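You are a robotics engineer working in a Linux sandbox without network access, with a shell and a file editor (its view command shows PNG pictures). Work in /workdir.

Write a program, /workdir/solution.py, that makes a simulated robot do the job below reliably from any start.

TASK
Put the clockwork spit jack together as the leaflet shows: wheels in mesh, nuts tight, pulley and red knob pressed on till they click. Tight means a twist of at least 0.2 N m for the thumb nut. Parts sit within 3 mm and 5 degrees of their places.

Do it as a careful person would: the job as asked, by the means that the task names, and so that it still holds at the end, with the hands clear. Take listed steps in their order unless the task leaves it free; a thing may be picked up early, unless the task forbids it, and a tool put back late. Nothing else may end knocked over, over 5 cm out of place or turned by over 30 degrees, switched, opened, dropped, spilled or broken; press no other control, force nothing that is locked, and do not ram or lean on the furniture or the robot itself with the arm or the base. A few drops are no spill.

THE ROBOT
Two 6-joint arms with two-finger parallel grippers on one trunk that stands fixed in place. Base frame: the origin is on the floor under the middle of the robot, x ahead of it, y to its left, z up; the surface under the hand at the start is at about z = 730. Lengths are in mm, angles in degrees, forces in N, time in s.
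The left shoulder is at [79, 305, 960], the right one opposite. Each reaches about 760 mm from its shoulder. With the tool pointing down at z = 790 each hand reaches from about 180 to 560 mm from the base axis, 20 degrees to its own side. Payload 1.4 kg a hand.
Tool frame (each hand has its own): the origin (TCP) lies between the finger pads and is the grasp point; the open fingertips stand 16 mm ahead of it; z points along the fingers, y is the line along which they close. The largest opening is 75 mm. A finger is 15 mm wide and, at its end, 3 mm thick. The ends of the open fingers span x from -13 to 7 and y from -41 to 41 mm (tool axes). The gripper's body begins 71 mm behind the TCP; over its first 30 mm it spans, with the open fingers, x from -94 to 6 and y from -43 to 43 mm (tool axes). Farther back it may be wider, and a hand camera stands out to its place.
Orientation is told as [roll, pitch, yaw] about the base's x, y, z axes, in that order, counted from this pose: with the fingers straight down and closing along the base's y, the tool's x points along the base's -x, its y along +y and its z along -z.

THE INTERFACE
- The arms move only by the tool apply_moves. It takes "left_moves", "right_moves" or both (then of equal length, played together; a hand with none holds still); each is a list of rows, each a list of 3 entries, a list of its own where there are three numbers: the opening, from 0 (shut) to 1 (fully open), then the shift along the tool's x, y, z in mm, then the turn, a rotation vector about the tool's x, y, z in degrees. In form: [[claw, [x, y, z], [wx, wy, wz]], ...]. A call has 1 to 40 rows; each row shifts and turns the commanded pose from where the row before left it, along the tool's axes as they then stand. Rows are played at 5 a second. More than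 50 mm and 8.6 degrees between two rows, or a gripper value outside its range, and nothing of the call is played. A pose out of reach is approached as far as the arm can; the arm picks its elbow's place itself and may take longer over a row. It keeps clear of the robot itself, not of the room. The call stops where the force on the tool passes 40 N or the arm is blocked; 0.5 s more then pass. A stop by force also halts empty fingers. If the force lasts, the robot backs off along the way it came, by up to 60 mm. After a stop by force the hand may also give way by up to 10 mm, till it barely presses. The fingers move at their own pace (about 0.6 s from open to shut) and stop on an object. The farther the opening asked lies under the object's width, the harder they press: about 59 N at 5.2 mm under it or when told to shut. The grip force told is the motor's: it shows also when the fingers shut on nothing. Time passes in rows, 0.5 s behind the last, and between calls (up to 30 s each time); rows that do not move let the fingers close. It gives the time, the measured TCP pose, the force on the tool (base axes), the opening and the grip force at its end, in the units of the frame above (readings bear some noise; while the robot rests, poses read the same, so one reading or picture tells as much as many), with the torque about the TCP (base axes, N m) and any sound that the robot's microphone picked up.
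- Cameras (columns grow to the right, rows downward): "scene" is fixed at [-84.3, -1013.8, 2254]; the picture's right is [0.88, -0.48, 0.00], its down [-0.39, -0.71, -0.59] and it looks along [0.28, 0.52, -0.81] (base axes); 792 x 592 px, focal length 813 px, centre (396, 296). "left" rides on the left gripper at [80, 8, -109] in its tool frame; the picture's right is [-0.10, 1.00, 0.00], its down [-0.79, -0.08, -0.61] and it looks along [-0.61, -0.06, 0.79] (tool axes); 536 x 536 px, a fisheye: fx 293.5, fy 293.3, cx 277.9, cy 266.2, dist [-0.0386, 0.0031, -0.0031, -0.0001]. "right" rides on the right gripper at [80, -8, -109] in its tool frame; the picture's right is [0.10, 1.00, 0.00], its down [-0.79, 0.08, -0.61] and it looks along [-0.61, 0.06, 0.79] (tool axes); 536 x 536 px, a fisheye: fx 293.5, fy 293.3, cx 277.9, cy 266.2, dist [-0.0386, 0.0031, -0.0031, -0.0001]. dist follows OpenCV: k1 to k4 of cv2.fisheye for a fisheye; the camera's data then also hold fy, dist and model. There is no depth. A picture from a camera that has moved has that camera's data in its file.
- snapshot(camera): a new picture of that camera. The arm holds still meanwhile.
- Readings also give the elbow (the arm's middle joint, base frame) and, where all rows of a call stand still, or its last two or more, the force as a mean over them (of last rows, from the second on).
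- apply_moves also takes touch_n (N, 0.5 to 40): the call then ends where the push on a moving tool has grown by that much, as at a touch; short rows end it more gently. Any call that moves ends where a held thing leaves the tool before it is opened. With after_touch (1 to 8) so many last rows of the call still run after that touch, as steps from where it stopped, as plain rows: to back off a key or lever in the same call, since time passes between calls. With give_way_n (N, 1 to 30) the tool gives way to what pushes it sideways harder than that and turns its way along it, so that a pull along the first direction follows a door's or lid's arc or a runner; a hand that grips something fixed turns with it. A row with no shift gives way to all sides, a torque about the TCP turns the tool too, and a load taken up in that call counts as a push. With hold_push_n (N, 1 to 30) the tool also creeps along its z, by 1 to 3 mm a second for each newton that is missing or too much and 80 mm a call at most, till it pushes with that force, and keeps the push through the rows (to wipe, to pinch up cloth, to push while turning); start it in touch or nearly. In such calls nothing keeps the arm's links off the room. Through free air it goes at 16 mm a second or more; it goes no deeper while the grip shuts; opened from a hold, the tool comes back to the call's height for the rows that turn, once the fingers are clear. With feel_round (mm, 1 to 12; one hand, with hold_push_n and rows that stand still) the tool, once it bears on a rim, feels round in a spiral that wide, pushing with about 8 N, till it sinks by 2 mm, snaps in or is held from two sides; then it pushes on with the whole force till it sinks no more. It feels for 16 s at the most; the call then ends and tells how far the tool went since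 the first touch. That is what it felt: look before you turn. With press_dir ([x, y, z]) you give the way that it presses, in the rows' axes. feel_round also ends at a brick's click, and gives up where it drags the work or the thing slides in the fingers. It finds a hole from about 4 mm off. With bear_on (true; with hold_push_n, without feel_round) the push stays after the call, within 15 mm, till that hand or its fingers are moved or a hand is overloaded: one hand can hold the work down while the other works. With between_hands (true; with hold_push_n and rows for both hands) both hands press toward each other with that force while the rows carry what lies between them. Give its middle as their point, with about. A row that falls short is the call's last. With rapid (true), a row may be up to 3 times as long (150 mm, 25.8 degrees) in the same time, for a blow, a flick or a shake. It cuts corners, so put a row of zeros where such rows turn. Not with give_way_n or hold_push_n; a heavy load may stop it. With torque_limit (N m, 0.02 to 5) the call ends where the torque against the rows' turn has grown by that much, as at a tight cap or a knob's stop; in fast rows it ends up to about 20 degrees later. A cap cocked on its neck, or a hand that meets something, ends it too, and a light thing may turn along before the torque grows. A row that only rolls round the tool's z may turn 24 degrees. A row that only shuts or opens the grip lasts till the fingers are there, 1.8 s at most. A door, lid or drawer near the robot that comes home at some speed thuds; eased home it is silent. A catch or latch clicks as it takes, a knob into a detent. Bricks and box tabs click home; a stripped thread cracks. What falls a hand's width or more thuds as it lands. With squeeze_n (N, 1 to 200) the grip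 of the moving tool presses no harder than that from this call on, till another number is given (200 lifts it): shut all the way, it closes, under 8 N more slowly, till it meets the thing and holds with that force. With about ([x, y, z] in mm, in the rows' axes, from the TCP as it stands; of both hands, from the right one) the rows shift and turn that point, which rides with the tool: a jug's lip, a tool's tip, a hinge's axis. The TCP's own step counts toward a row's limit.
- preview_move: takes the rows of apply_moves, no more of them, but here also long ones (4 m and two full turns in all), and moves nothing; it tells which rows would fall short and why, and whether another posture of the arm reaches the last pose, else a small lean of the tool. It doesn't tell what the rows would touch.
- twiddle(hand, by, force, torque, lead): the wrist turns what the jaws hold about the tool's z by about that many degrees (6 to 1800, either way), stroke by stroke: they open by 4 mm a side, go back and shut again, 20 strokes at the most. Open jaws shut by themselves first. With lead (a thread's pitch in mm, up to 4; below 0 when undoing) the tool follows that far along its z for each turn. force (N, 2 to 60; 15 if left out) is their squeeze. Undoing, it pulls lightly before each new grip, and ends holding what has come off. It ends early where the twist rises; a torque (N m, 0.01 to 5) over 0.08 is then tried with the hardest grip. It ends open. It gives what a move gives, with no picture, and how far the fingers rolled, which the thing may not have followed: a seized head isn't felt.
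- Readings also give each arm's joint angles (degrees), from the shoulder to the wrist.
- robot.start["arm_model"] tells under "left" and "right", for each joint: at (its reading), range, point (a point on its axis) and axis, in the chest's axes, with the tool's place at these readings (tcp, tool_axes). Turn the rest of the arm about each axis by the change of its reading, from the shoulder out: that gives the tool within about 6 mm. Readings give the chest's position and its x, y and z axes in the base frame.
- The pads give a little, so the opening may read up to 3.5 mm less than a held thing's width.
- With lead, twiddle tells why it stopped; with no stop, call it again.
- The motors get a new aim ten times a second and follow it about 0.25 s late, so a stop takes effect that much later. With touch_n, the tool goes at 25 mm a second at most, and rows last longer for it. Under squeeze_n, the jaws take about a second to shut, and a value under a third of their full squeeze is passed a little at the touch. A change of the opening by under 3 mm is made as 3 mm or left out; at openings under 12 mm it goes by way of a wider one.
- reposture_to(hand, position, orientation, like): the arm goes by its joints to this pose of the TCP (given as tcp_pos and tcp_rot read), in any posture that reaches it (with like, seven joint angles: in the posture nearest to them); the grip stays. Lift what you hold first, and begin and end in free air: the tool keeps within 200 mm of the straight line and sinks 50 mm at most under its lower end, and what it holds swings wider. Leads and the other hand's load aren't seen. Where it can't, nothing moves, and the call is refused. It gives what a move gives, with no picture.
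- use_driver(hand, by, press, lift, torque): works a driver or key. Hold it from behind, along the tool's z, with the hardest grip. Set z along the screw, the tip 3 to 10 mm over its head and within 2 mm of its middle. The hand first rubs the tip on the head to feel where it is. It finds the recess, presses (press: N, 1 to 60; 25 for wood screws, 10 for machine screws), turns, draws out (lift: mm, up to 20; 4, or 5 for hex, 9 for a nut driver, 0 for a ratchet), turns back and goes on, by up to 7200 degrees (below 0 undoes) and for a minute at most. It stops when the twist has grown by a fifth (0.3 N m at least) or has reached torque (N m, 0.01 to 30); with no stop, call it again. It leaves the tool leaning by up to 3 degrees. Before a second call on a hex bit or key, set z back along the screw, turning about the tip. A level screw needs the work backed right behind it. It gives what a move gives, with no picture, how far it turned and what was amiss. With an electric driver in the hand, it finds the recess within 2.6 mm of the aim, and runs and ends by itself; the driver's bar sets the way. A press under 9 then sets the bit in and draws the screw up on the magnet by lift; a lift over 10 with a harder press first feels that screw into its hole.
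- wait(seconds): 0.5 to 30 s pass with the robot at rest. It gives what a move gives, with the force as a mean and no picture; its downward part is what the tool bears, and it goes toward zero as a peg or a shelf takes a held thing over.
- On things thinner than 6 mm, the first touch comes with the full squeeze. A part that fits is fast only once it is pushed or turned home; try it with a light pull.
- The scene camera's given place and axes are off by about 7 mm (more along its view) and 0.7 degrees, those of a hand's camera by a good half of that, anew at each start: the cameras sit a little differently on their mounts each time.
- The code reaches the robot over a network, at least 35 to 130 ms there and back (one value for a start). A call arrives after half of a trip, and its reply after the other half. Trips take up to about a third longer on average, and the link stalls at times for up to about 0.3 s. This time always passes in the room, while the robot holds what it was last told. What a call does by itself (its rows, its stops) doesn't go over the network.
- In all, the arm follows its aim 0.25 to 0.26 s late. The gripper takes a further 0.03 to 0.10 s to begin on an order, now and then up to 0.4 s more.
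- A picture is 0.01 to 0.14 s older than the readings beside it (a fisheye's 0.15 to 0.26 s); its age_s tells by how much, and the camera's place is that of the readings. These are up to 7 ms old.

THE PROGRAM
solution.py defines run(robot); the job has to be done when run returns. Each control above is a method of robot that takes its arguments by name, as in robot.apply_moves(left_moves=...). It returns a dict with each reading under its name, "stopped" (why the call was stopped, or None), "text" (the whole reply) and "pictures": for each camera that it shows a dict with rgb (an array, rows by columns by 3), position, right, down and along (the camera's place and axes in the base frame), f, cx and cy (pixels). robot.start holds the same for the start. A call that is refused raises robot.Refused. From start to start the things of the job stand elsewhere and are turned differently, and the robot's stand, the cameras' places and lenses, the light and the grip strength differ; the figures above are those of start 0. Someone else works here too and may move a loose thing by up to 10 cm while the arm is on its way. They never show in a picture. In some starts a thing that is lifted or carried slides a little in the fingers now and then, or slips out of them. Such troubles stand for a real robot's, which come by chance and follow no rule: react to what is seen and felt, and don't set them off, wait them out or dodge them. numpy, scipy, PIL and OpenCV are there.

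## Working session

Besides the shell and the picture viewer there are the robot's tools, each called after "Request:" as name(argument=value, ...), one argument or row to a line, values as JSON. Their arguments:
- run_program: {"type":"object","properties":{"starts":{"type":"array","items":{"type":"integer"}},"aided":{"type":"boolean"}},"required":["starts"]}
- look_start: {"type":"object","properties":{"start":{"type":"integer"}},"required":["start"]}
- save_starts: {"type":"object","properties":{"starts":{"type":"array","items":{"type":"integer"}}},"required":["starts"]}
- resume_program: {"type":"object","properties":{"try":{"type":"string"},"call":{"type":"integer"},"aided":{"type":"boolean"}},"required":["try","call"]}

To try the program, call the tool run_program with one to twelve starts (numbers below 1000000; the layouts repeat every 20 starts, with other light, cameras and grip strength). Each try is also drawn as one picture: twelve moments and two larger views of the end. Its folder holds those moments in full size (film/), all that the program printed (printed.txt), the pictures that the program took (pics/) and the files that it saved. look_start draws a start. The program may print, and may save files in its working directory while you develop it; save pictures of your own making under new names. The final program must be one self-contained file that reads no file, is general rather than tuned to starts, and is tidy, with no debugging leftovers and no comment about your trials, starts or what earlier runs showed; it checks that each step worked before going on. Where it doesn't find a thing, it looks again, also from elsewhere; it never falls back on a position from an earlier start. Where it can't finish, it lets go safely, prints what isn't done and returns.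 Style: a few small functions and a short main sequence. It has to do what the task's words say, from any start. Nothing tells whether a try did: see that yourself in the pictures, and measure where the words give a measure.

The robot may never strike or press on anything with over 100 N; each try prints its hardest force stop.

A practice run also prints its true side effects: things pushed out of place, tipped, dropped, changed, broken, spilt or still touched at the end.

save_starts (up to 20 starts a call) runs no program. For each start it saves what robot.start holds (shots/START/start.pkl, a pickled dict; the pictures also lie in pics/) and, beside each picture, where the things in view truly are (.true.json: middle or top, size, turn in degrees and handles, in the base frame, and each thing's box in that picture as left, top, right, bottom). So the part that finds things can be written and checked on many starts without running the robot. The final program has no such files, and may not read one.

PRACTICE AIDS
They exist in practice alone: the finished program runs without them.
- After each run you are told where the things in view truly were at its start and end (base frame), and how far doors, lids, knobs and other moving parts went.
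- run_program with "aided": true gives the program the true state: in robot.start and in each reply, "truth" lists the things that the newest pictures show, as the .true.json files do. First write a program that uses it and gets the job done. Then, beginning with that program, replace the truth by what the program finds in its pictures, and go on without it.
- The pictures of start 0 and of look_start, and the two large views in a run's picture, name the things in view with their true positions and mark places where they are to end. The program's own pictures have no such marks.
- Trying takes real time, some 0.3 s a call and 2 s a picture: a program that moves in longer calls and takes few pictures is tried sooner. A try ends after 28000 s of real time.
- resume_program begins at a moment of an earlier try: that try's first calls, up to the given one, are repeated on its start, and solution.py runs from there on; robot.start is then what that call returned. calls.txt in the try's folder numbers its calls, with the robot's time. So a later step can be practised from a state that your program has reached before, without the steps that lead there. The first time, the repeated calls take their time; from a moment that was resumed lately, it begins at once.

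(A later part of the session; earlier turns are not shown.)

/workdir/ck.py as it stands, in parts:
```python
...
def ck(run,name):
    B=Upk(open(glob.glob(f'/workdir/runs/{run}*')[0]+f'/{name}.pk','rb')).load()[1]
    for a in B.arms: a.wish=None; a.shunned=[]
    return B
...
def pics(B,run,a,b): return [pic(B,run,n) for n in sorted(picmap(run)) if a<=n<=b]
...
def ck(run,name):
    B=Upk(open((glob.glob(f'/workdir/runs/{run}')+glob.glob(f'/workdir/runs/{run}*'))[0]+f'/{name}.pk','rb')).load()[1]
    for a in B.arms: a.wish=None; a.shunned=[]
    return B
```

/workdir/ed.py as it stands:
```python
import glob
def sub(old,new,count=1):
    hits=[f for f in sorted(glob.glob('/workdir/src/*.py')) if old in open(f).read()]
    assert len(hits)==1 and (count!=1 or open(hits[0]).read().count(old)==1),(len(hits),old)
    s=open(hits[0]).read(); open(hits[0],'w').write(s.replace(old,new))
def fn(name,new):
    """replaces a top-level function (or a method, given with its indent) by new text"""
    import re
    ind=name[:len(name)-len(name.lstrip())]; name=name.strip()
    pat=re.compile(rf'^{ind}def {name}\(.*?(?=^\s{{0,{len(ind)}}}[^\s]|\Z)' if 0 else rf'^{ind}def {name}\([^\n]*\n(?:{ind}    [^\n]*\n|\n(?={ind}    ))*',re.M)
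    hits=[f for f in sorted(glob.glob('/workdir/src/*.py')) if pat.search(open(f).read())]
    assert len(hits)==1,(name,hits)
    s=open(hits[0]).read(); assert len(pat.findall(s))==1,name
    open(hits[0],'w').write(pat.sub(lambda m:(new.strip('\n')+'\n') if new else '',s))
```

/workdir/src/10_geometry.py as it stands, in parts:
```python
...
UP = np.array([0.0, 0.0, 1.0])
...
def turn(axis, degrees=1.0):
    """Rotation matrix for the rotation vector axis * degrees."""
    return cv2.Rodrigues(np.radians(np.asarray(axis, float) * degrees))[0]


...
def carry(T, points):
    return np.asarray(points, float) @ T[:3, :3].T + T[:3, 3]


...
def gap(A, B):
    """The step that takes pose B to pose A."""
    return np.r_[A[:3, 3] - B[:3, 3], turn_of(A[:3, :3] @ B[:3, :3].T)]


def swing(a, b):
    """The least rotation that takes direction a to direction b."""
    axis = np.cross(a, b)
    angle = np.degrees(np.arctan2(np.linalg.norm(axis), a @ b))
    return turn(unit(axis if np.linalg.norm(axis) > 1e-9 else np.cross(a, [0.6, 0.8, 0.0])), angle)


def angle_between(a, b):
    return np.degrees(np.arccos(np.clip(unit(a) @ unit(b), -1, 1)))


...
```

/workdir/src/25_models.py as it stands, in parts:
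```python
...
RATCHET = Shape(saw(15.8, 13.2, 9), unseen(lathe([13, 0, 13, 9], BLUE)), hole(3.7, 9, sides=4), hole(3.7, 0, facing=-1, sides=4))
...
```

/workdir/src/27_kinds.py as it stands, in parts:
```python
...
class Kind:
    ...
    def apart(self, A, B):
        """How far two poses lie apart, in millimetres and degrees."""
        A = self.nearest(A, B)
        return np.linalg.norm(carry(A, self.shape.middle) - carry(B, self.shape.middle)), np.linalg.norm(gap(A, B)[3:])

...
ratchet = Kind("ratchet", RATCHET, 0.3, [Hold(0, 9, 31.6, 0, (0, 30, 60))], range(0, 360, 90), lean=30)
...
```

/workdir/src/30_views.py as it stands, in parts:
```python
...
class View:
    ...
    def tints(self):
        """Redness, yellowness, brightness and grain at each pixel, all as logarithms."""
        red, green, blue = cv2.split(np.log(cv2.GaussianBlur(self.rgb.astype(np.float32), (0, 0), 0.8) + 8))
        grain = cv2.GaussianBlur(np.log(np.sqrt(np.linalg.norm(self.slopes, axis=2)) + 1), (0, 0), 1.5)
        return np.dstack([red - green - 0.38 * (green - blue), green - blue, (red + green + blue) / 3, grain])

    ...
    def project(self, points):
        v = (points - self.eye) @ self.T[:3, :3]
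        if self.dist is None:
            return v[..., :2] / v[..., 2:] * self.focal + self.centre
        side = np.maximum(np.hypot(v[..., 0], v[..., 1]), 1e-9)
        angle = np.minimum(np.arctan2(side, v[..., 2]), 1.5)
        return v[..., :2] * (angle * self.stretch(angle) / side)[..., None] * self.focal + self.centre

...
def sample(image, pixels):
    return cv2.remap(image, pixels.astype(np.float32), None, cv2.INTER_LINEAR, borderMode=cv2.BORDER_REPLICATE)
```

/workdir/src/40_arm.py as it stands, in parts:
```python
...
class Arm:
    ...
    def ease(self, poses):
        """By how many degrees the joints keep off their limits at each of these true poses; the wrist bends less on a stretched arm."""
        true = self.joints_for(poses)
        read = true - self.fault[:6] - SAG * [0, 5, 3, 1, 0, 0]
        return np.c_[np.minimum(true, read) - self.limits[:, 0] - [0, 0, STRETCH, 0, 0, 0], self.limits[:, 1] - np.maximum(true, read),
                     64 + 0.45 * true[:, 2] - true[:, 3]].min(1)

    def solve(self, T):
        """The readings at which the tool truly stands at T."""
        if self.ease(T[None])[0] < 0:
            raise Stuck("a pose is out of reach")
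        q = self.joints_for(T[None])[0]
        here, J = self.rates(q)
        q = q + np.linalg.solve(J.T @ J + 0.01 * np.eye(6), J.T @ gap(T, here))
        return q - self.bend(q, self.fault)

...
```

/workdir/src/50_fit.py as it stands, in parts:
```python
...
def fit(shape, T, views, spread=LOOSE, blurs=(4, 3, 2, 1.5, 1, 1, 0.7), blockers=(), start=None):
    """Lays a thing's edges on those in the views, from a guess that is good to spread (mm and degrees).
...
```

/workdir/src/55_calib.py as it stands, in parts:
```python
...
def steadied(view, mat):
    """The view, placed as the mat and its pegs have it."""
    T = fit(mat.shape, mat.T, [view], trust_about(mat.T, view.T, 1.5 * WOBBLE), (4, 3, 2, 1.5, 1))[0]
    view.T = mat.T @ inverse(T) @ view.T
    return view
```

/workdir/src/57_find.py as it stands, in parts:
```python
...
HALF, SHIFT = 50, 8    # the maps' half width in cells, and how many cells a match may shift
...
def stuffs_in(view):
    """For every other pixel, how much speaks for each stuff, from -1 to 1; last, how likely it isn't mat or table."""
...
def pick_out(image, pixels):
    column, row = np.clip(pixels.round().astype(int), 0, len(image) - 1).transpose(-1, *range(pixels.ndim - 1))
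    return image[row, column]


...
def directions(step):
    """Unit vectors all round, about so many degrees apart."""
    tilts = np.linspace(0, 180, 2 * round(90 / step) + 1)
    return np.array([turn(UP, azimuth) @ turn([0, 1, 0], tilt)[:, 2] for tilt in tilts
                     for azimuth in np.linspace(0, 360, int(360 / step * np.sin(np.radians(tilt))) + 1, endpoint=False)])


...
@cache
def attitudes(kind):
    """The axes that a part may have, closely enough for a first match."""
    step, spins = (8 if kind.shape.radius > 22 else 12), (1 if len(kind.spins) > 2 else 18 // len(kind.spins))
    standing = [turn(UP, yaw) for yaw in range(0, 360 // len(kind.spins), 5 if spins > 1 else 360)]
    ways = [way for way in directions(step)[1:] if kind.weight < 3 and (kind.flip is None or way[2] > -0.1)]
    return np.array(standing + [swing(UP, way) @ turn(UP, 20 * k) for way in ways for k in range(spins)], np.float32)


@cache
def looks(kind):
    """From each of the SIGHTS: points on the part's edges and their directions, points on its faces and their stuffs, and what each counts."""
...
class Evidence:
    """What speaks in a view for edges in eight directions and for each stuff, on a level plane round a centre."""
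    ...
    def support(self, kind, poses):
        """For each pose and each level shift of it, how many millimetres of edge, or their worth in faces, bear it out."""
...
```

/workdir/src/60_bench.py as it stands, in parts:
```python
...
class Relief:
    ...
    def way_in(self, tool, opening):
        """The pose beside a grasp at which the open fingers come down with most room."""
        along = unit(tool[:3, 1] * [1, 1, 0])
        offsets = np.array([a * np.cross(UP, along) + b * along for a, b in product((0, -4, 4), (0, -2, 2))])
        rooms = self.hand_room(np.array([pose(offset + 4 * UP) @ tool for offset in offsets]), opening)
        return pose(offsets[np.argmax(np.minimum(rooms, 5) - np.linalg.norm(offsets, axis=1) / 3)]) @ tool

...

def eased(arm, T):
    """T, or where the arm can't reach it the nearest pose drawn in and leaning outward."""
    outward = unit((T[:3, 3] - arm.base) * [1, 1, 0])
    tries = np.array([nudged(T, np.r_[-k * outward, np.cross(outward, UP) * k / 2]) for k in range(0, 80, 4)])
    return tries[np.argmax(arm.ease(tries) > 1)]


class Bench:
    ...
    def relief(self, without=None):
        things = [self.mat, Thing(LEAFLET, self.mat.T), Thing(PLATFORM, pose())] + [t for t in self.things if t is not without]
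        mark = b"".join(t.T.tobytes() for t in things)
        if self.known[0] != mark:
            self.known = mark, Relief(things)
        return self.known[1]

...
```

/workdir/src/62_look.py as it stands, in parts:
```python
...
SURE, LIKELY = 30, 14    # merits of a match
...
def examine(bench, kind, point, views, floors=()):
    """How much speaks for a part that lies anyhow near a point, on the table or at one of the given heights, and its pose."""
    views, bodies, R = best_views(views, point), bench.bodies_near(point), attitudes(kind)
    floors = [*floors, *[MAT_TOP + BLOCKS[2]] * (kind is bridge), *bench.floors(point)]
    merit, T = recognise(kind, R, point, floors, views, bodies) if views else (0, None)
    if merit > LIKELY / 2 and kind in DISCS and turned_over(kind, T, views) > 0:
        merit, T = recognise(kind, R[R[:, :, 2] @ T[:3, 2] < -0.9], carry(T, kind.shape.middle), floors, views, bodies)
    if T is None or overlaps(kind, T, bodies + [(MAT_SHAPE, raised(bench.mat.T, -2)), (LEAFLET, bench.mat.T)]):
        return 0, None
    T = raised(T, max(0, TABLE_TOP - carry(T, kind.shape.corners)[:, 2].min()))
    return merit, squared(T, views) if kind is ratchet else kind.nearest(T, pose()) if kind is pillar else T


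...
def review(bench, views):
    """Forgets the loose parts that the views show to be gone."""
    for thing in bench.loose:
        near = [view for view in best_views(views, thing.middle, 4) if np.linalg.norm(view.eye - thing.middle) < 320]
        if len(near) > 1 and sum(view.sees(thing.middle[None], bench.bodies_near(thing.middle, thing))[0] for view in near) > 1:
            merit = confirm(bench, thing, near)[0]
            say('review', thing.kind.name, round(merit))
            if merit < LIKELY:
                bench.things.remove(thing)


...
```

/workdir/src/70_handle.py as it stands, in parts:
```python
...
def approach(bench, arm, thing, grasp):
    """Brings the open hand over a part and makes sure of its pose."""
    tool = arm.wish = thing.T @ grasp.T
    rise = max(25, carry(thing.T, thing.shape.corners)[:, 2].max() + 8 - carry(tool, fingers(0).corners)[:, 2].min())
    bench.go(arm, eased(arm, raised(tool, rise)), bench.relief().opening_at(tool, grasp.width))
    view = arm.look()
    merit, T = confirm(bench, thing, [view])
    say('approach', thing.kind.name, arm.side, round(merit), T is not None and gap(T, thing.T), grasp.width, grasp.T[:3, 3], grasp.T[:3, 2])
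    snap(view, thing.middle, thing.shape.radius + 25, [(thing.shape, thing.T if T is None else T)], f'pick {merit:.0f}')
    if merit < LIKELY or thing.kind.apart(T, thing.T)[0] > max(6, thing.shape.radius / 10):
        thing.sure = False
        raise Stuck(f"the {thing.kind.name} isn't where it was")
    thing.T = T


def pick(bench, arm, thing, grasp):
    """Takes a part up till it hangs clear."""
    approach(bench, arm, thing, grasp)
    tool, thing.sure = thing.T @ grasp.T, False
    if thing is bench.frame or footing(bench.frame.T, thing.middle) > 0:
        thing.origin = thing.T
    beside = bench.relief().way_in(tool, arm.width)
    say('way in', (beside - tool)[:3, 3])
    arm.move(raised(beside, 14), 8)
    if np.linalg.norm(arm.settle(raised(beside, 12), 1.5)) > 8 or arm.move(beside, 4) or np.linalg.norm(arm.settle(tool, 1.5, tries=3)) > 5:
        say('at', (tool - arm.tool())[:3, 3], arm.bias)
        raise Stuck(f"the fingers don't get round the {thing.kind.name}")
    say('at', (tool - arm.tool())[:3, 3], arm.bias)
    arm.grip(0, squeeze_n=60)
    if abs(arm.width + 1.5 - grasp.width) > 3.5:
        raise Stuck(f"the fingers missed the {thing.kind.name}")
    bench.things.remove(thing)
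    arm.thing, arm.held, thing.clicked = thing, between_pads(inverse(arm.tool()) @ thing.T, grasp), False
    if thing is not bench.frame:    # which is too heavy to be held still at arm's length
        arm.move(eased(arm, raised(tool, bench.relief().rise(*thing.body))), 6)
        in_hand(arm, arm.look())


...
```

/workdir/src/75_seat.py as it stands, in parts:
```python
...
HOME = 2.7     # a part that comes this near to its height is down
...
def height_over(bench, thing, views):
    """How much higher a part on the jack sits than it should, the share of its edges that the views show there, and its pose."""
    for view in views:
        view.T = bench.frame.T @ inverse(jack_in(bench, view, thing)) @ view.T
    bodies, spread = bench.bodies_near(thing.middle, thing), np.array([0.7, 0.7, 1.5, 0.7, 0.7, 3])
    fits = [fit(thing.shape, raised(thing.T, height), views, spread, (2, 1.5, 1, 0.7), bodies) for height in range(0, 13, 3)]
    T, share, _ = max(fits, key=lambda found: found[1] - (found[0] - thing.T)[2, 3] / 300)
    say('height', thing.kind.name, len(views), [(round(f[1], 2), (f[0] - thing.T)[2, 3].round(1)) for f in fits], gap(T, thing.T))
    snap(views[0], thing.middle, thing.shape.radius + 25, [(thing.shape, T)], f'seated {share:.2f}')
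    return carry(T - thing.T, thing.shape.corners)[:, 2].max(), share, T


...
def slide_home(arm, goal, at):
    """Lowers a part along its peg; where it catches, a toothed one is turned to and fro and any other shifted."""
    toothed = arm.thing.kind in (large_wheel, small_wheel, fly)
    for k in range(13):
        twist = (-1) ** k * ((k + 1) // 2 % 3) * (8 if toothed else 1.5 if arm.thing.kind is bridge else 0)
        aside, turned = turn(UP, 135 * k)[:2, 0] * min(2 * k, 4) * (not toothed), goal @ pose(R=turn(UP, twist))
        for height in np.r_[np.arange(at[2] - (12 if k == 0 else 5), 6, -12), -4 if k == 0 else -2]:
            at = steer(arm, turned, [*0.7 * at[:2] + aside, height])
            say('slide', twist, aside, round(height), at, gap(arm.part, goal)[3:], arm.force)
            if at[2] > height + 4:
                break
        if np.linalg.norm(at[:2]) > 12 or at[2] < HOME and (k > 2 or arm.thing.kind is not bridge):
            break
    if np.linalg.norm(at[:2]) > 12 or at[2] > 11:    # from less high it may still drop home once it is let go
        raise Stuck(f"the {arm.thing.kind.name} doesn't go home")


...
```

View /workdir/v/m.png

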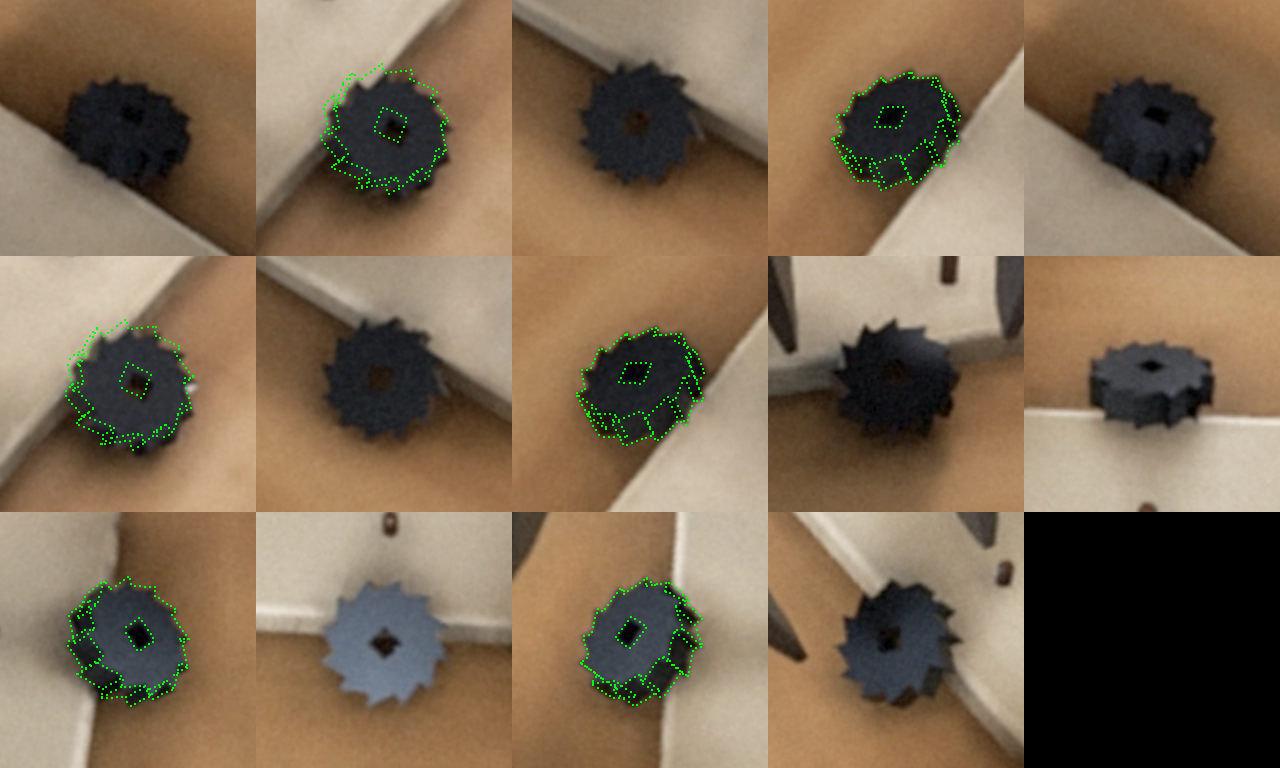

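```bash
cd /workdir && cat src/30_views.py src/50_fit.py src/55_calib.py; cat > _s.py <<'E'
from ck import *
for run,a,b in ('042_start3',1157,1170),('042_start5',1087,1103):
    B=ck(run,'s11'); t=[t for t in B.things if t.kind is ratchet][0]
    for v in pics(B,run,a,b):
        T0=v.T.copy(); F0=fit(RATCHET,t.T,[v],np.array([3,3,1,5,5,5]),(3,2,1.5,1,1))
        steadied(v,B.mat); F=fit(RATCHET,t.T,[v],np.array([3,3,1,5,5,5]),(3,2,1.5,1,1))
        c=Evidence(v,t.middle,())
        px=v.project(carry(F[0],[[8,0,9],[0,8,9],[-8,0,9],[0,-8,9]]))
        print(v.n,v.q.round(),'steady',gap(v.T,T0),'raw',gap(F0[0],t.T)[:3],'fit',gap(F[0],t.T)[:3],round(F[1],2),c.support(ratchet,F[0][None])[0,SHIFT,SHIFT].round(),'\n   tints',(sample(v.tints(),px[None])[0]-v.arm.white).mean(0),pick_out(stuffs_in(v),px/2).mean(0))
E
python3 _s.py
```

```text
# ---------------------------------------------------------------- pictures

class View:
    """A picture with the pose T of its camera; masks are the things that ride with the camera."""

    def __init__(self, picture, T=None):
        self.rgb = picture["rgb"]
        self.focal = np.array([picture["f"], picture.get("fy", picture["f"])])
        self.centre = np.array([picture["cx"], picture["cy"]])
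        self.dist = picture.get("dist")
        axes = np.array([picture["right"], picture["down"], picture["along"]]).T
        self.told = pose(picture["position"], Rotation.from_matrix(axes).as_matrix())
        self.T = self.told if T is None else T
        self.masks = []

    @property
    @lru_cache(14)
    def slopes(self):
        return slopes_of(self.rgb)

    def tints(self):
        """Redness, yellowness, brightness and grain at each pixel, all as logarithms."""
        red, green, blue = cv2.split(np.log(cv2.GaussianBlur(self.rgb.astype(np.float32), (0, 0), 0.8) + 8))
        grain = cv2.GaussianBlur(np.log(np.sqrt(np.linalg.norm(self.slopes, axis=2)) + 1), (0, 0), 1.5)
        return np.dstack([red - green - 0.38 * (green - blue), green - blue, (red + green + blue) / 3, grain])

    @property
    def eye(self):
        return self.T[:3, 3]

    def stretch(self, angle):
        return np.polyval([*self.dist[::-1], 1], angle * angle)

    def project(self, points):
        v = (points - self.eye) @ self.T[:3, :3]
        if self.dist is None:
            return v[..., :2] / v[..., 2:] * self.focal + self.centre
        side = np.maximum(np.hypot(v[..., 0], v[..., 1]), 1e-9)
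        angle = np.minimum(np.arctan2(side, v[..., 2]), 1.5)
        return v[..., :2] * (angle * self.stretch(angle) / side)[..., None] * self.focal + self.centre

    def rays(self, pixels):
        flat = (pixels - self.centre) / self.focal
        if self.dist is None:
            return unit(np.concatenate([flat, np.ones_like(flat[..., :1])], -1)) @ self.T[:3, :3].T
        angle = bent = np.maximum(np.linalg.norm(flat, axis=-1, keepdims=True), 1e-9)
        for _ in range(5):
            angle = bent / self.stretch(angle)
        return np.concatenate([flat * np.sin(angle) / bent, np.cos(angle)], -1) @ self.T[:3, :3].T

    def inside(self, pixels, border=4):
        ok = ((pixels > border) & (pixels < np.array(self.rgb.shape[1::-1]) - border)).all(-1)
        return ok if self.dist is None else ok & (np.linalg.norm(pixels - self.centre, axis=-1) < LENS_CIRCLE - border)

    def sees(self, points, blockers=()):
        """Which points are in the picture and not behind one of the blockers, which are (shape, pose) pairs."""
        ok = self.inside(self.project(points))
        far = np.linalg.norm(points - self.eye, axis=1)
        rays = (points - self.eye) / far[:, None]
        for shape, T in [(s, self.T @ M) for s, M in self.masks] + list(blockers):
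            ok[ok] = shape.cast(T, self.eye, rays[ok])[0] > far[ok] - 0.8
        return ok

    def trace(self, shape, T, blockers=(), spacing=3.0):
        """Points on the visible edges of a thing, their pixels, the normals there, and the pixels moved per mm."""
        size = np.linalg.norm(carry(T, shape.middle) - self.eye) / self.focal[0]
        points, along = shape.outline(T, self.eye, spacing * size)
        ok = self.sees(points, [(shape, T), *blockers])
        points, along = points[ok], along[ok]
        pixels = self.project(points)
        rates = self.project(points + 0.01 * np.eye(3)[:, None]) * 100 - pixels * 100
        normals = unit(np.einsum("kni,nk->ni", rates, along))[:, ::-1] * [1, -1]
        return points, pixels, normals, np.einsum("kni,ni->nk", rates, normals)

    def edges_near(self, pixels, normals, reach):
        """Along each normal: the offsets in pixels of like-turned edges, and how clear they are (0 to 1)."""
        steps = np.arange(-reach - 1, reach + 2.0)
        slopes = sample(self.slopes, pixels[:, None] + normals[:, None] * steps[:, None])
        twice = np.c_[normals[:, 0] ** 2 - normals[:, 1] ** 2, 2 * normals[:, 0] * normals[:, 1]]
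        across = np.sqrt(np.maximum(2 * np.einsum("nsi,ni->ns", slopes, twice) - np.linalg.norm(slopes, axis=2), 0))
        before, here, after = across[:, :-2], across[:, 1:-1], across[:, 2:]
        peak = (here > before) & (here >= after)
        shift = 0.5 * (before - after) / np.minimum(before + after - 2 * here, -1e-6)
        return steps[1:-1] + np.where(peak, shift, 0), np.where(peak, here ** 2 / (here ** 2 + 4.0 ** 2), 0)

    def pull(self, shape, T, blockers, blur, about=None):
        """Normal equations for the step that lays a thing's edges on the picture's, and how many found one."""
        points, pixels, normals, rates = self.trace(shape, T, blockers)
        if len(points) < 4:
            return np.zeros((6, 6)), np.zeros(6), 0.0, 0
        offsets, clear = self.edges_near(pixels, normals, int(3 * blur + 1))
        odds = clear * np.exp(-0.5 * (offsets / blur) ** 2)
        weight = odds.sum(1) / (odds.sum(1) + 0.25)
        miss = (odds * offsets).sum(1) / (odds.sum(1) + 1e-9)
        J = np.c_[rates, np.radians(np.cross(points - (T[:3, 3] if about is None else about), rates))]
        scaled = J.T * weight / (2 * blur) ** 2
        return scaled @ J, scaled @ miss, odds.max(1).sum(), len(points)


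def slopes_of(rgb):
    """Squared colour slope at each pixel, as a vector at twice the slope's angle."""
    soft = cv2.GaussianBlur(rgb.astype(np.float32), (0, 0), 0.6)
    gx, gy = (cv2.Scharr(soft, -1, *way, scale=1 / 32) for way in ((1, 0), (0, 1)))
    return np.dstack([(gx * gx - gy * gy).mean(2), 2 * (gx * gy).mean(2)])


def sample(image, pixels):
    return cv2.remap(image, pixels.astype(np.float32), None, cv2.INTER_LINEAR, borderMode=cv2.BORDER_REPLICATE)
# ---------------------------------------------------------------- fitting

LOOSE = np.array([20, 20, 20, 10, 10, 10.0])


def fit(shape, T, views, spread=LOOSE, blurs=(4, 3, 2, 1.5, 1, 1, 0.7), blockers=(), start=None):
    """Lays a thing's edges on those in the views, from a guess that is good to spread (mm and degrees).

    Gives the pose, the share of its edges that were found, and the information on the pose."""
    guess, T = T, T if start is None else start
    trust = np.diag(1 / np.square(spread)) if np.ndim(spread) == 1 else spread
    for blur in blurs:
        H, g, found, count = (sum(x) for x in zip(*[v.pull(shape, T, blockers, blur) for v in views]))
        T = nudged(T, np.linalg.solve(H + trust, g + trust @ gap(guess, T)))
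    return T, found / max(count, 20), H


def trust_about(T, about, spread):
    """The information on a pose T whose doubts are given at another pose, in the axes of that one."""
    A = np.kron(np.eye(2), about[:3, :3].T) @ lever(about[:3, 3] - T[:3, 3])
    return A.T / np.square(spread) @ A


def top_view(view, low, high, z, size):
    """The picture as it lies on a level plane, with x along rows and y along columns; and the plane's points."""
    grid = np.stack(np.meshgrid(np.arange(low[0], high[0], size), np.arange(low[1], high[1], size), [z], indexing="ij"), -1)[:, :, 0]
    return sample(view.rgb, view.project(grid)), grid
# ---------------------------------------------------------------- calibration

FAULT_SPREAD = np.array([1.0, 0.8, 0.8, 2.5, 2.0, 2.5, 3.0, 3.0, 4.5, 0.45, 0.45, 0.45])
WOBBLE = np.array([0.5, 0.5, 0.5, 0.08, 0.08, 0.08])    # of a calibrated camera's pose
Sighting = namedtuple("Sighting", "view thing seen information")    # seen is the thing's pose in the camera's axes


def find_mount(arm, views):
    """Finds the camera's place on its mount from the fingers, which the views show at several openings."""
    trust, best = np.diag(FAULT_SPREAD[6:] ** -2), (0, None, None)
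    for offset in [np.zeros(3), *np.eye(3) * 5, *np.eye(3) * -5]:
        T = pose(offset)
        for blur in (4, 3, 2, 1.5, 1, 0.7):
            pulls = []
            for view in views:
                view.T, view.masks = arm.lens, []
                pulls.append(view.pull(fingers(round(view.width)), T, [(PALM, T)], blur))
            H, g, found, _ = (sum(x) for x in zip(*pulls))
            A = lever(arm.lens[:3, 3])
            T = nudged(T, np.linalg.solve(H / 4 + A.T @ trust @ A, g / 4 - A.T @ trust @ A @ gap(T, np.eye(4))))
        best = max(best, (found, gap(inverse(T) @ arm.lens, arm.lens), np.linalg.inv(A).T @ H @ np.linalg.inv(A) / 4), key=lambda b: b[0])
    arm.fault[6:], arm.mount_seen = best[1], best[1:]


def find_frame(view):
    """The frame's pose from its black plate, with no guess to start from; and how well it fits."""
    picture, grid = top_view(view, (150, -520), (860, 520), MAT_TOP + PLATE, 3.0)
    shown = view.sees(grid.reshape(-1, 3)).reshape(grid.shape[:2])
    dark = (picture.max(2) < 0.42 * np.percentile(picture.max(2)[shown], 85)) & shown
    dark = cv2.morphologyEx(dark.astype(np.uint8), cv2.MORPH_CLOSE, np.ones((3, 3)))
    dark = cv2.morphologyEx(dark, cv2.MORPH_OPEN, cv2.getStructuringElement(cv2.MORPH_ELLIPSE, (7, 7)))
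    best = (None, 0.0, None)
    for contour in cv2.findContours(dark, cv2.RETR_EXTERNAL, cv2.CHAIN_APPROX_SIMPLE)[0]:
        box = cv2.boxPoints(cv2.minAreaRect(contour))[:, ::-1] * 3.0 + grid[0, 0, :2]
        short, long = sorted(np.diff(box[:3], axis=0), key=np.linalg.norm)
        if 170 < np.linalg.norm(long) < 270 and 85 < np.linalg.norm(short) < 155:
            for yaw in heading(long) + np.array([0, 180]):
                guess = pose([*box.mean(0), MAT_TOP], turn(UP, yaw))
                tried = fit(FRAME, guess, [view], np.array([20, 20, 20, 4, 4, 6]), (6, 5, 4, 3, 3, 2, 2, 1.5, 1, 1, 0.7))
                best = max(best, tried, key=lambda b: b[1])
    return best


def calibrate(arms, sightings):
    """Finds each arm's fault, and where the sighted things stand; they are taken to be level."""
    things, size = list(dict.fromkeys(s.thing for s in sightings)), len(FAULT_SPREAD)
    for turns in range(6):
        H = np.diag(np.r_[np.tile(FAULT_SPREAD ** -2, len(arms)), np.full(3 * len(things), 0.01)])
        g, misses = -H @ np.r_[np.concatenate([arm.fault for arm in arms]), np.zeros(3 * len(things))], []
        for k, arm in enumerate(arms):
            mount = slice(size * k + 6, size * k + 12)
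            H[mount, mount] += arm.mount_seen[1]
            g[mount] += arm.mount_seen[1] @ (arm.mount_seen[0] - arm.fault[6:12])
        for view, thing, seen, information in sightings:
            arm, k = view.arm, size * arms.index(view.arm)
            arm.own(view, view.q, view.width)
            A, J = lever(thing.T[:3, 3] - view.eye), np.zeros((6, len(g)))
            tool, J[:, k:k + 6] = arm.rates(view.q + arm.bend(view.q, arm.fault), thing.T[:3, 3])
            J[:, k + 6:k + 12] = A @ np.kron(np.eye(2), tool[:3, :3])
            J[[0, 1, 5], size * len(arms) + 3 * things.index(thing) + np.arange(3)] = -1
            weight = np.linalg.inv(np.linalg.inv(information + 1e-4 * np.eye(6)) + A * WOBBLE ** 2 @ A.T)
            miss = gap(thing.T, view.T @ seen)
            misses.append(miss @ weight @ miss)
            weight /= 1 + misses[-1] / max(15, 2 * np.median(misses)) if turns else 1
            H, g = H + J.T @ weight @ J, g + J.T @ weight @ miss
        steps = np.split(np.linalg.solve(H, g), [size * len(arms)])
        for arm, step in zip(arms, steps[0].reshape(-1, size)):
            arm.fault = arm.fault + step
        for thing, (x, y, yaw) in zip(things, steps[1].reshape(-1, 3)):
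            thing.T = nudged(thing.T, np.array([x, y, 0, 0, 0, yaw]))
    return np.array(misses)


def sightings_of(thing, views, blockers=(), spread=np.array([3, 3, 3, 1, 1, 1.0]), blurs=(3, 2, 1.5, 1, 0.7, 0.7)):
    """Where each of the views that show a thing well has it."""
    fits = [(view, *fit(thing.shape, thing.T, [view], spread, blurs, blockers)) for view in views]
    return [Sighting(view, thing, inverse(view.T) @ T, information) for view, T, score, information in fits if score > 0.4]


def find_mat(views, near):
    """The mat's pose from its pale top; its middle lies near the given point."""
    votes = 0
    for view in views:
        picture, grid = top_view(view, (250, -700), (850, 700), MAT_TOP, 5.0)
        shown = view.sees(grid.reshape(-1, 3)).reshape(grid.shape[:2])
        paleness = picture[..., 2] / (picture[..., 0] + 20.0)
        wood, pale = np.percentile(paleness[shown], [25, 85])
        votes = votes + shown * np.sign(paleness - (wood + pale) / 2) * (picture.max(2) > 70)
    inner, outer = (cv2.boxFilter(np.sign(votes), -1, size, normalize=False) for size in ((177, 49), (183, 55)))
    T = pose(grid.reshape(-1, 3)[np.where(np.linalg.norm(grid - near, axis=2) < 150, 4 * inner - 3 * outer, -np.inf).argmax()])
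    return fit(MAT_SHAPE, T, views, np.array([10, 10, 0.01, 0.01, 0.01, 2]), (8, 6, 5, 4, 3, 2, 2, 1.5))


def steadied(view, mat):
    """The view, placed as the mat and its pegs have it."""
    T = fit(mat.shape, mat.T, [view], trust_about(mat.T, view.T, 1.5 * WOBBLE), (4, 3, 2, 1.5, 1))[0]
    view.T = mat.T @ inverse(T) @ view.T
    return view
1161 [  5.  40.  97.  64.  86. -88.] steady [ 0.28  0.45  0.01  0.03 -0.03  0.12] raw [-0.13 -0.31  0.17] fit [0.35 0.07 0.12] 0.26 72.0 
   tints [ 0.02 -0.29 -2.26  0.66] [-100.   -100.     -6.25   87.   -100.   -100.   -100.   -100.     99.  ]
1164 [-20.  36. 102.  46.  67. -23.] steady [-1.21  0.63 -0.23  0.    0.   -0.06] raw [-0.83  0.71 -0.19] fit [-2.1   1.28 -0.26] 0.37 126.0 
   tints [-0.06 -0.24 -1.7   0.54] [-100.  -100.   -96.5   99.  -100.  -100.  -100.  -100.    99. ]
1167 [  3.  22. 119.  28. 104.  11.] steady [ 0.33  0.62 -0.53 -0.02  0.03  0.12] raw [ 1.   -0.07  0.03] fit [ 0.81  0.48 -0.03] 0.32 94.0 
   tints [-0.06 -0.24 -1.96  0.6 ] [-100.  -100.   -77.5   99.  -100.  -100.  -100.  -100.    99. ]
1170 [-11.  46.  86.  66. 100.  63.] steady [ 1.08 -0.2   0.1   0.01 -0.1  -0.04] raw [-1.1   0.34  0.2 ] fit [0.29 0.21 0.17] 0.36 101.0 
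   tints [-0.04 -0.26 -1.98  0.6 ] [-100.  -100.   -87.5   99.  -100.  -100.  -100.  -100.    99. ]
1093 [  2.  60.  68.  80.  68. 101.] steady [-0.35  1.2   0.23  0.06  0.04 -0.03] raw [ 0.04 -1.63  0.01] fit [-0.55 -0.25  0.04] 0.51 151.0 
   tints [-0.02 -0.23 -1.06  0.85] [-100.    -88.5   -91.25   98.75 -100.   -100.   -100.   -100.     99.  ]
1097 [ 21.  48.  75.  60.  71. -38.] steady [ 0.41  0.32  0.2   0.03 -0.03 -0.04] raw [-0.68  0.25 -0.1 ] fit [-0.23  0.61 -0.11] 0.48 152.0 
   tints [-0.09 -0.3  -1.25  0.76] [-100.  -100.   -67.5   99.  -100.  -100.  -100.  -100.    99. ]
1100 [ 32.  44.  84.  48. 102.   9.] steady [ 0.75  0.95  0.21 -0.01  0.05  0.05] raw [-1.1  -1.   -0.22] fit [-0.47 -0.03 -0.17] 0.53 122.0 
   tints [-0.1  -0.29 -0.56  0.78] [-100.    -94.25  -94.     99.   -100.   -100.   -100.   -100.     99.  ]
1103 [17. 55. 72. 69. 83. 89.] steady [ 0.09 -0.07  0.23  0.   -0.04 -0.06] raw [-0.62 -0.36  0.04] fit [-0.36 -0.32 -0.05] 0.49 138.0 
   tints [-0.1  -0.3  -1.14  0.73] [-100. -100.  -81.   99. -100. -100. -100. -100.   99.]
```

```bash
cd /workdir && cat > _e.py <<'E'
from ed import *
fn('attitudes','''
def attitudes(kind):
    """The axes that a part may have, closely enough for a first match."""
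    period = 30 if kind is ratchet else 360 // len(kind.spins)
    standing = [turn(UP, yaw) for yaw in range(0, period, 5 if period > 10 else 10)]
    ways = [way for way in directions(8 if kind.shape.radius > 22 else 12)[1:] if kind.weight < 3 and (kind.flip is None or way[2] > -0.1)]
    return np.array(standing + [swing(UP, way) @ turn(UP, yaw) for way in ways for yaw in range(0, period, 20 if period > 30 else 10)], np.float32)
''')
sub('''    T, share, _ = max(fits, key=lambda found: found[1] - (found[0] - thing.T)[2, 3] / 300)
''','''    T, share, _ = max(fits, key=lambda found: found[1] * (1.3 if (found[0] - thing.T)[2, 3] < HOME else 1))
''')
sub('''    toothed = arm.thing.kind in (large_wheel, small_wheel, fly)
''','''    kind = arm.thing.kind
    toothed = kind in (large_wheel, small_wheel, fly)
''')
sub('''(8 if toothed else 1.5 if arm.thing.kind is bridge else 0)''','''(8 if toothed else {bridge: 1.5, ratchet: 4, key: 4}.get(kind, 0))''')
sub('''(k > 2 or arm.thing.kind is not bridge)''','''(k > 2 or kind is not bridge)''')
sub('''f"the {arm.thing.kind.name} doesn't go home"''','''f"the {kind.name} doesn't go home"''')
E
python3 _e.py; ls *.py; cat > _s.py <<'E'
from ck import *
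for run,a,b in ('042_start3',1157,1170),('042_start3',1302,1313),('042_start3',1445,1456),('042_start5',1087,1103):
    B=ck(run,'s11'); t=[t for t in B.things if t.kind is ratchet][0]; B.things.remove(t)
    V=[steadied(v,B.mat) for v in pics(B,run,a,b)]
    m,T=examine(B,ratchet,t.middle,V); print(run,len(V),round(m),gap(T,t.T),angle_between(T[:3,2],UP))
E
python3 _s.py; sed -n '/^def cached/,/^def /p' dev.py
```

```text
_e.py
_s.py
_t.py
_t2.py
_t3.py
_t4.py
al.py
ba.py
base.py
build.py
ck.py
dev.py
dry.py
ed.py
errm.py
flips.py
ghost.py
kin.py
m_frame.py
m_grip.py
m_grip2.py
m_parts.py
meas.py
mont.py
mv.py
sheet.py
solution.py
st.py
summ.py
tru.py
## way up ratchet 25 4 [  -2.  -74. -100.  -80.]
042_start3 4 19 [ 0.33  0.38  0.16  2.65 -0.95 -0.31] 24.99016870757865
## way up ratchet 25 4 [ 10. -66. -93. -76.]
042_start3 4 21 [ 0.35  0.43  0.13  2.41 -0.95 -0.53] 24.96947457849769
## way up ratchet 25 4 [ 10. -73. -82. -73.]
042_start3 4 22 [ 0.31  0.4   0.19  2.06 -1.23 -0.68] 25.236694163200667
## way up ratchet 34 4 [ 63. -27. -33. -24.]
042_start5 4 55 [ -0.39   0.08  -0.24 -49.48   2.16  73.78] 34.488803442608386
def cached(n,redo=False):
    """views calibrated on frame and mat; truth in the calibrated world"""
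    f=f'/workdir/v/C{n}.pkl'
    if redo or not os.path.exists(f):
        st,log,A,fr=calib2(rundir(n)); V=[l['v'] for l in log if l['tag']!='claw']; mat=Thing(MAT_SHAPE,find_mat(V,fr.T[:3,3])[0])
        for it in range(2):
            m=calibrate(list(A.values()),sightings_of(fr,[v for v in V if np.linalg.norm(v.eye-fr.middle)<400])+sightings_of(mat,V,[fr.body]))
            for l in log: A[l['side']].own(l['v'],l['q'],l['width'])
        print(n,len(m),np.percentile(m,[25,50,75,90]),flush=True)
        pickle.dump(({k:(a.fault,a.mount_seen) for k,a in A.items()},fr.T,mat.T),open(f,'wb'))
    st,log,A=load2(rundir(n)); F,frT,matT=pickle.load(open(f,'rb'))
    for k,a in A.items(): a.fault,a.mount_seen=F[k]
    V=[A[l['side']].own(l['v'],l['q'],l['width']) for l in log if l['tag']!='claw']; th=truth_of(st,log)
    t=[t for t in th if 'frame' in t['name']][0]; R=matT[:3,:3]; W=pose(frT[:3,3]-R@[*t['centre'][:2],742],R); W[2,3]=0
    for t in th: t['c']=carry(W,t['centre']); t['kind']=NAMES[t['name']]; t['yaw']+=heading(W[:3,0])
    return A,V,frT,matT,th
def scene(n):
```

```bash
cd /workdir && cat > _s.py <<'E'
from ck import *
import dev
cases=[('042_start3',1157,1170),('042_start3',1302,1313),('042_start5',1087,1103)]
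data=[]
for run,a,b in cases:
    B=ck(run,'s11'); t=[t for t in B.things if t.kind is ratchet][0]; B.things.remove(t)
    data.append((B,t,[steadied(v,B.mat) for v in pics(B,run,a,b)]))
for run in '042_start0','042_start2','042_start8','042_start9':
    B=ck(run,'bring_frame'); t=[t for t in B.things if t.kind is ratchet][0]; B.things.remove(t)
    data.append((B,t,[steadied(v,B.mat) for v in pics(B,run,20,132)]))
def test():
    for B,t,V in data:
        m,T=examine(B,ratchet,t.middle,V); print('   ',len(V),round(m),ratchet.apart(T,t.T),angle_between(T[:3,2],UP))
test()
e=RATCHET.edges; vert=np.abs(e[:,0,2]-e[:,1,2])>1; RATCHET.sharp=RATCHET.sharp&~vert; looks.cache_clear(); print('no creases')
test()
E
python3 _s.py
```

```text
## way up ratchet 25 4 [  -2.  -74. -100.  -80.]
    4 19 (np.float64(0.35429085689755985), np.float64(2.8349054659435446)) 24.99016870757865
## way up ratchet 25 4 [ 10. -66. -93. -76.]
    4 21 (np.float64(0.4050663602905821), np.float64(2.6433517585818467)) 24.96947457849769
## way up ratchet 34 4 [ 63. -27. -33. -24.]
    4 55 (np.float64(0.4584664080198583), np.float64(1.6483471870649522)) 34.488803442608386
## way up ratchet 49 6 [ 60.  -6. -15.  11.]
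    36 34 (np.float64(0.23330712788401978), np.float64(0.7622439640255235)) 48.55354130271968
## way up ratchet 0 5 [ 26. -17. -46. -23.]
    34 43 (np.float64(0.28384547447793723), np.float64(0.6783973367941596)) 0.02099872083993821
## way up ratchet 0 6 [ 75.  -1. -20. -16.]
    35 66 (np.float64(0.27103071102820525), np.float64(0.22829233909426047)) 0.009733203924930168
## way up ratchet 0 6 [ 48. -21. -47. -25.]
    34 57 (np.float64(1.157523201953843), np.float64(0.28085863000172717)) 0.026660007439230273
no creases
## way up ratchet 25 4 [  5. -65. -90. -68.]
    4 22 (np.float64(0.41202346923764266), np.float64(3.262020707448814)) 25.194327783926774
## way up ratchet 25 4 [ 18. -58. -87. -71.]
    4 24 (np.float64(0.3974161501033883), np.float64(2.771442138890855)) 24.91884073120722
## way up ratchet 34 4 [ 70. -21. -28. -16.]
    4 58 (np.float64(0.46414831542886636), np.float64(1.8196370746883448)) 34.4193416395319
## way up ratchet 48 6 [ 65.  12. -26.  29.]
    36 35 (np.float64(0.3200283751635123), np.float64(1.2414937792407479)) 48.368208380294035
## way up ratchet 0 5 [ 38. -13. -19.  -8.]
    34 46 (np.float64(0.216829602748044), np.float64(0.4084682244657645)) 0.012407207912862104
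## way up ratchet 0 6 [ 81.  11. -13.   5.]
    35 76 (np.float64(0.2653628985023196), np.float64(0.34479200758913703)) 0.00920911094392217
## way up ratchet 0 6 [ 56. -13. -17. -10.]
    34 54 (np.float64(1.187608328239841), np.float64(0.5680701077519118)) 0.03359586984287735
```

```bash
cd /workdir && grep -H -E "## (approach|inspect)" runs/03[124]*/log.txt runs/04*/log.txt | sed -E 's|runs/||; s|/log.txt:| |; s/(left|right) //; s/(spring|large|small|thumb|red) //' | awk '$6<26{print $1,$2,$4,$5,$6,$7,$8,$9,$10}' | cut -c1-75 | column -c 230
```

```text
bash: column: command not found
```

```bash
cd /workdir && grep -H -E "## (approach|inspect)" runs/034*/log.txt runs/04*/log.txt | sed -E 's|runs/||; s|/log.txt:| |; s/(left|right) //; s/(spring|large|small|thumb|red) //; s/_start/_/' | awk '$6<26{print $1,$2,$4,$5,$6,$7,$8,$9}' | cut -c1-52 | paste - - - 
```

```text
034_11 [556] inspect pillar 11 ((11.565880929599716,	034_11 [737] inspect pillar 14 ((7.690140745784673, 	034_11 [839] inspect pillar 9 ((13.845566108969148, 
034_11 [938] inspect pillar 10 ((13.320817284367383,	034_11 [1037] inspect pillar 9 ((6.354096073989192, 	034_15 [307] approach pillar 20 [-8. -1.6 0.1
034_15 [803] inspect ratchet 0 False  	034_4 [673] inspect fly 2 ((7.086259413501473, 148.0	034_4 [835] inspect fly 1 ((11.571884326475532, 28.9
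034_4 [1020] inspect fly 25 ((7.240735719581924, 8.4	040_14 [1257] inspect pulley 9 ((9.993197010062593, 	040_14 [1273] approach pulley 15 [ 1.9 1.
040_16 [706] inspect nut 21 ((5.040106347874188, 177	040_16 [710] approach nut 18 [ 0.8 -1.6	040_16 [912] approach pawl 0 False 12 [-1.3
040_16 [925] inspect pawl 0 False  	040_4 [166] approach barrel 0 False 16 [-3.5	040_4 [179] inspect barrel 0 False  
040_7 [554] approach nut 0 False 25.2 [-1.3	040_7 [567] inspect nut 0 False  	042_3 [521] approach pillar 14 [-0.9 -0. -0.
042_3 [539] approach pillar 17 [-0.1 -0.6 0.2	042_3 [1170] inspect ratchet 14 ((0.724000903558316,	042_3 [1313] inspect ratchet 8 ((2.352025252918564, 
042_3 [1456] inspect ratchet 15 ((0.5176110540523473	042_3 [1460] approach ratchet 22 [ 1.9 -0.1	042_5 [1103] inspect ratchet 23 ((3.1196398127910814
```

```bash
cd /workdir && cat > _e.py <<'E'
from ed import *
sub('''def eased(arm, T):
    """T, or where the arm can't reach it the nearest pose drawn in and leaning outward."""''','''def eased(arm, T, drawn=1):
    """T, or where the arm can't reach it the nearest pose that leans outward and, unless told not to, is drawn in."""''')
sub("np.r_[-k * outward, np.cross(outward, UP) * k / 2]","np.r_[-k * drawn * outward, np.cross(outward, UP) * k / 2]")
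sub("    tool, thing.sure = thing.T @ grasp.T, False\n","    tool, thing.sure = eased(arm, thing.T @ grasp.T, drawn=0), False\n")
sub("    beside = bench.relief().way_in(tool, arm.width)\n","    beside = eased(arm, bench.relief().way_in(tool, arm.width), drawn=0)\n")
sub("    if merit < LIKELY or thing.kind.apart(T, thing.T)[0] >","    if merit < LIKELY / 2 or thing.kind.apart(T, thing.T)[0] >")
sub('''    if merit < LIKELY:
        bench.lost[thing.kind]''','''    if merit < LIKELY / 2 or merit < LIKELY and thing.kind.apart(T, thing.T)[0] > 2:
        bench.lost[thing.kind]''')
sub("        if self.ease(T[None])[0] < 0:","        if self.ease(T[None])[0] < -2:")
E
python3 _e.py; grep -H "## tighten" runs/042*/log.txt | sed 's|runs/042_||; s|/log.txt:| |' | cut -c1-170; grep -h "## stroke" runs/042_start5/log.txt | cut -c1-100 | head -40
```

```text
start0 [612] ## tighten [0.09, 0.17, 0.25, 0.32, 0.33, 0.42]
start0 [750] ## tighten [0.25, 0.2, 0.25, 0.36, 0.49]
start0 [905] ## tighten [0.13, 0.25, 0.14, 0.37, 0.39, 0.32, 0.51]
start2 [583] ## tighten [0.14, 0.36, 0.33, 0.42]
start2 [703] ## tighten [0.03, 0.04, 0.06, 0.07, 0.04, 0.07, 0.03, 0.07, 0.05, 0.07, 0.07, 0.07, 0.08, 0.05, 0.01, 0.04, 0.05, 0.04, 0.09, 0.06]
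start2 [745] ## tighten [0.24, 0.32, 0.25, 0.18, 0.26, 0.37, 0.43]
start2 [923] ## tighten [0.37, 0.42]
start3 [790] ## tighten [0.12, 0.14, 0.25, 0.26, 0.36, 0.56]
start3 [927] ## tighten [0.26, 0.36, 0.41, 0.45]
start3 [1152] ## tighten [0.25, 0.33, 0.27, 0.22, 0.15, 0.23, 0.37, 0.43]
start5 [670] ## tighten [0.26, 0.13, 0.28, 0.3, 0.35, 0.43]
start5 [802] ## tighten [0.05, 0.05, 0.06, 0.04, 0.06, 0.06, 0.01, 0.06, 0.03, 0.07, 0.04, 0.02, 0.07, 0.03, 0.07, 0.02, 0.04, 0.04, 0.05, 0.03]
start5 [843] ## tighten [0.41, 0.48]
start5 [1013] ## tighten [-0.02, 0.07, 0.02, 0.04, 0.06, 0.08, 0.05, 0.04, 0.06, 0.02, 0.03, 0.04, 0.05, 0.05, 0.07, 0.07, 0.03, 0.08, 0.05, 0.04]
start5 [1043] ## tighten [0.03, 0.02, 0.02, 0.07, 0.04, 0.03, 0.02, 0.06, 0.01, 0.01, 0.03, 0.03, 0.03, 0.06, 0.02, 0.09, -0.0, 0.02, 0.01, 0.06]
start5 [1070] ## tighten [0.26, 0.35, 0.33, 0.38, 0.41, 0.47]
start8 [513] ## tighten [0.21, 0.23, 0.38, 0.4, 0.48]
start8 [652] ## tighten [0.32, 0.46]
start8 [810] ## tighten [0.29, 0.36, 0.29, 0.17, 0.36, 0.38, 0.55]
start9 [564] ## tighten [0.29, 0.41, 0.44]
start9 [700] ## tighten [0.39, 0.32, 0.42]
start9 [857] ## tighten [0.09, 0.15, 0.17, 0.28, 0.28, 0.34, 0.5]
[603] ## stroke 0 240 None [ 1.6  0.9 -1.8] [-0.4 -1.7 -1.4] 0.08
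[608] ## stroke 240 240 None [ 1.2  0.5 -0.1] [ 1.5 -1.4  2.1] 0.06
[613] ## stroke 480 240 None [ 1.1  0.3 -1.2] [-1.  -1.7  4.2] 0.03
[620] ## stroke 720 240 None [ 1.3  0.8 -1.1] [ 1.2 -2.2 -0.1] 0.05
[627] ## stroke 960 240 None [ 2.8  1.1 -3.4] [ 3.2 -1.4 -2.3] 0.01
[634] ## stroke 1200 240 None [ 2.4  0.8 -0.3] [ 1.5 -0.4  0.1] 0.06
[640] ## stroke 1440 240 None [ 1.4  0.2 -1.5] [-1.6  1.2 -0.4] 0.01
[645] ## stroke 1680 240 None [ 1.7  1.  -1. ] [-0.2 -0.9  0.4] 0.03
[650] ## stroke 1920 240 None [ 1.1  0.6 -1.4] [ 0.2 -1.   0.2] 0.08
[655] ## stroke 2160 240 None [ 1.9  1.  -1.5] [ 1.7 -1.2 -0.2] 0.19
[660] ## stroke 2400 240 None [ 1.9  0.9 -0.9] [ 1.  -2.2 -0.4] 0.25
[721] ## stroke 0 160 None [-1.3  0.8  0.2] [1.4 1.  0.8] 0.03
[727] ## stroke 160 96 stopped in row 16 (right hand): the torque grew by the amount asked; the comm
[732] ## stroke 256 160 None [-1.6  1.2  0.3] [ 2.  -1.2  2.6] 0.06
[737] ## stroke 416 160 None [-1.7  1.4 -1.6] [1.9 1.5 0.5] 0.05
[743] ## stroke 576 128 stopped in row 19 (right hand): the torque grew by the amount asked; the com
[750] ## stroke 704 160 None [-2.3  1.6 -0.8] [1.2 2.2 0. ] 0.04
[757] ## stroke 864 120 stopped in row 19 (right hand): the torque grew by the amount asked; the com
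[762] ## stroke 984 160 None [-2.3  2.  -1.4] [ 0.6  0.3 -1.1] 0.03
[767] ## stroke 1144 160 None [-1.6  1.  -1.1] [2.1 1.7 0.1] 0.02
[772] ## stroke 1304 160 None [-1.5  0.7 -2.6] [3.7 5.1 0.1] 0.04
[778] ## stroke 1464 80 stopped in row 12 (right hand): the torque grew by the amount asked; the com
[807] ## stroke 1544 160 None [-2.1  1.9 -0.3] [2.9 2.1 0.3] 0.05
[812] ## stroke 1704 160 None [-2.7  2.  -0.6] [ 1.5  2.  -0.3] 0.04
[817] ## stroke 1864 160 None [-2.3  1.6 -1.5] [ 0.4 -0.8 -0.2] 0.07
[822] ## stroke 2024 160 None [-3.1  1.7 -1.1] [-0.3 -0.4  0.5] 0.02
[827] ## stroke 2184 160 None [-1.6  0.5 -1.2] [ 0.8 -0.1  1.4] 0.21
[832] ## stroke 2344 160 None [-2.2  1.1 -1.3] [ 1.9  1.7 -0.4] 0.22
[837] ## stroke 2504 160 None [-2.   1.1 -0.8] [ 2.   3.  -0.2] 0.31
[913] ## stroke 0 240 None [ 0.8  1.9 -0.4] [2.6 1.4 2.9] 0.04
[920] ## stroke 240 120 None [-0.   6.4 -2.3] [ 1.4  3.2 -1. ] 0.03
[926] ## stroke 360 120 None [0.9 3.1 1.5] [ 1.8 -0.1  1. ] 0.08
[931] ## stroke 480 112 None [ 0.5  4.3 -1.4] [ 3.7  4.  -4.4] 0.07
[937] ## stroke 592 112 None [0.5 4.3 0.5] [ 1.1  1.7 -0.6] 0.02
[942] ## stroke 704 112 None [1.  3.  0.2] [2.7 0.5 0.8] 0.01
[947] ## stroke 816 112 None [ 0.6  4.6 -0.1] [ 1.4  1.9 -0.9] 0.06
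[952] ## stroke 928 112 None [ 0.6  4.4 -0.3] [ 2.1  2.6 -1.6] 0.03
[957] ## stroke 1040 112 None [1.  3.4 0.2] [ 1.9  2.2 -1.6] 0.1
[962] ## stroke 1152 112 None [ 0.5  3.6 -0.3] [ 1.7  1.  -1.2] 0.03
[967] ## stroke 1264 112 None [0.4 3.6 0.3] [1.2 0.6 1.3] 0.08
```

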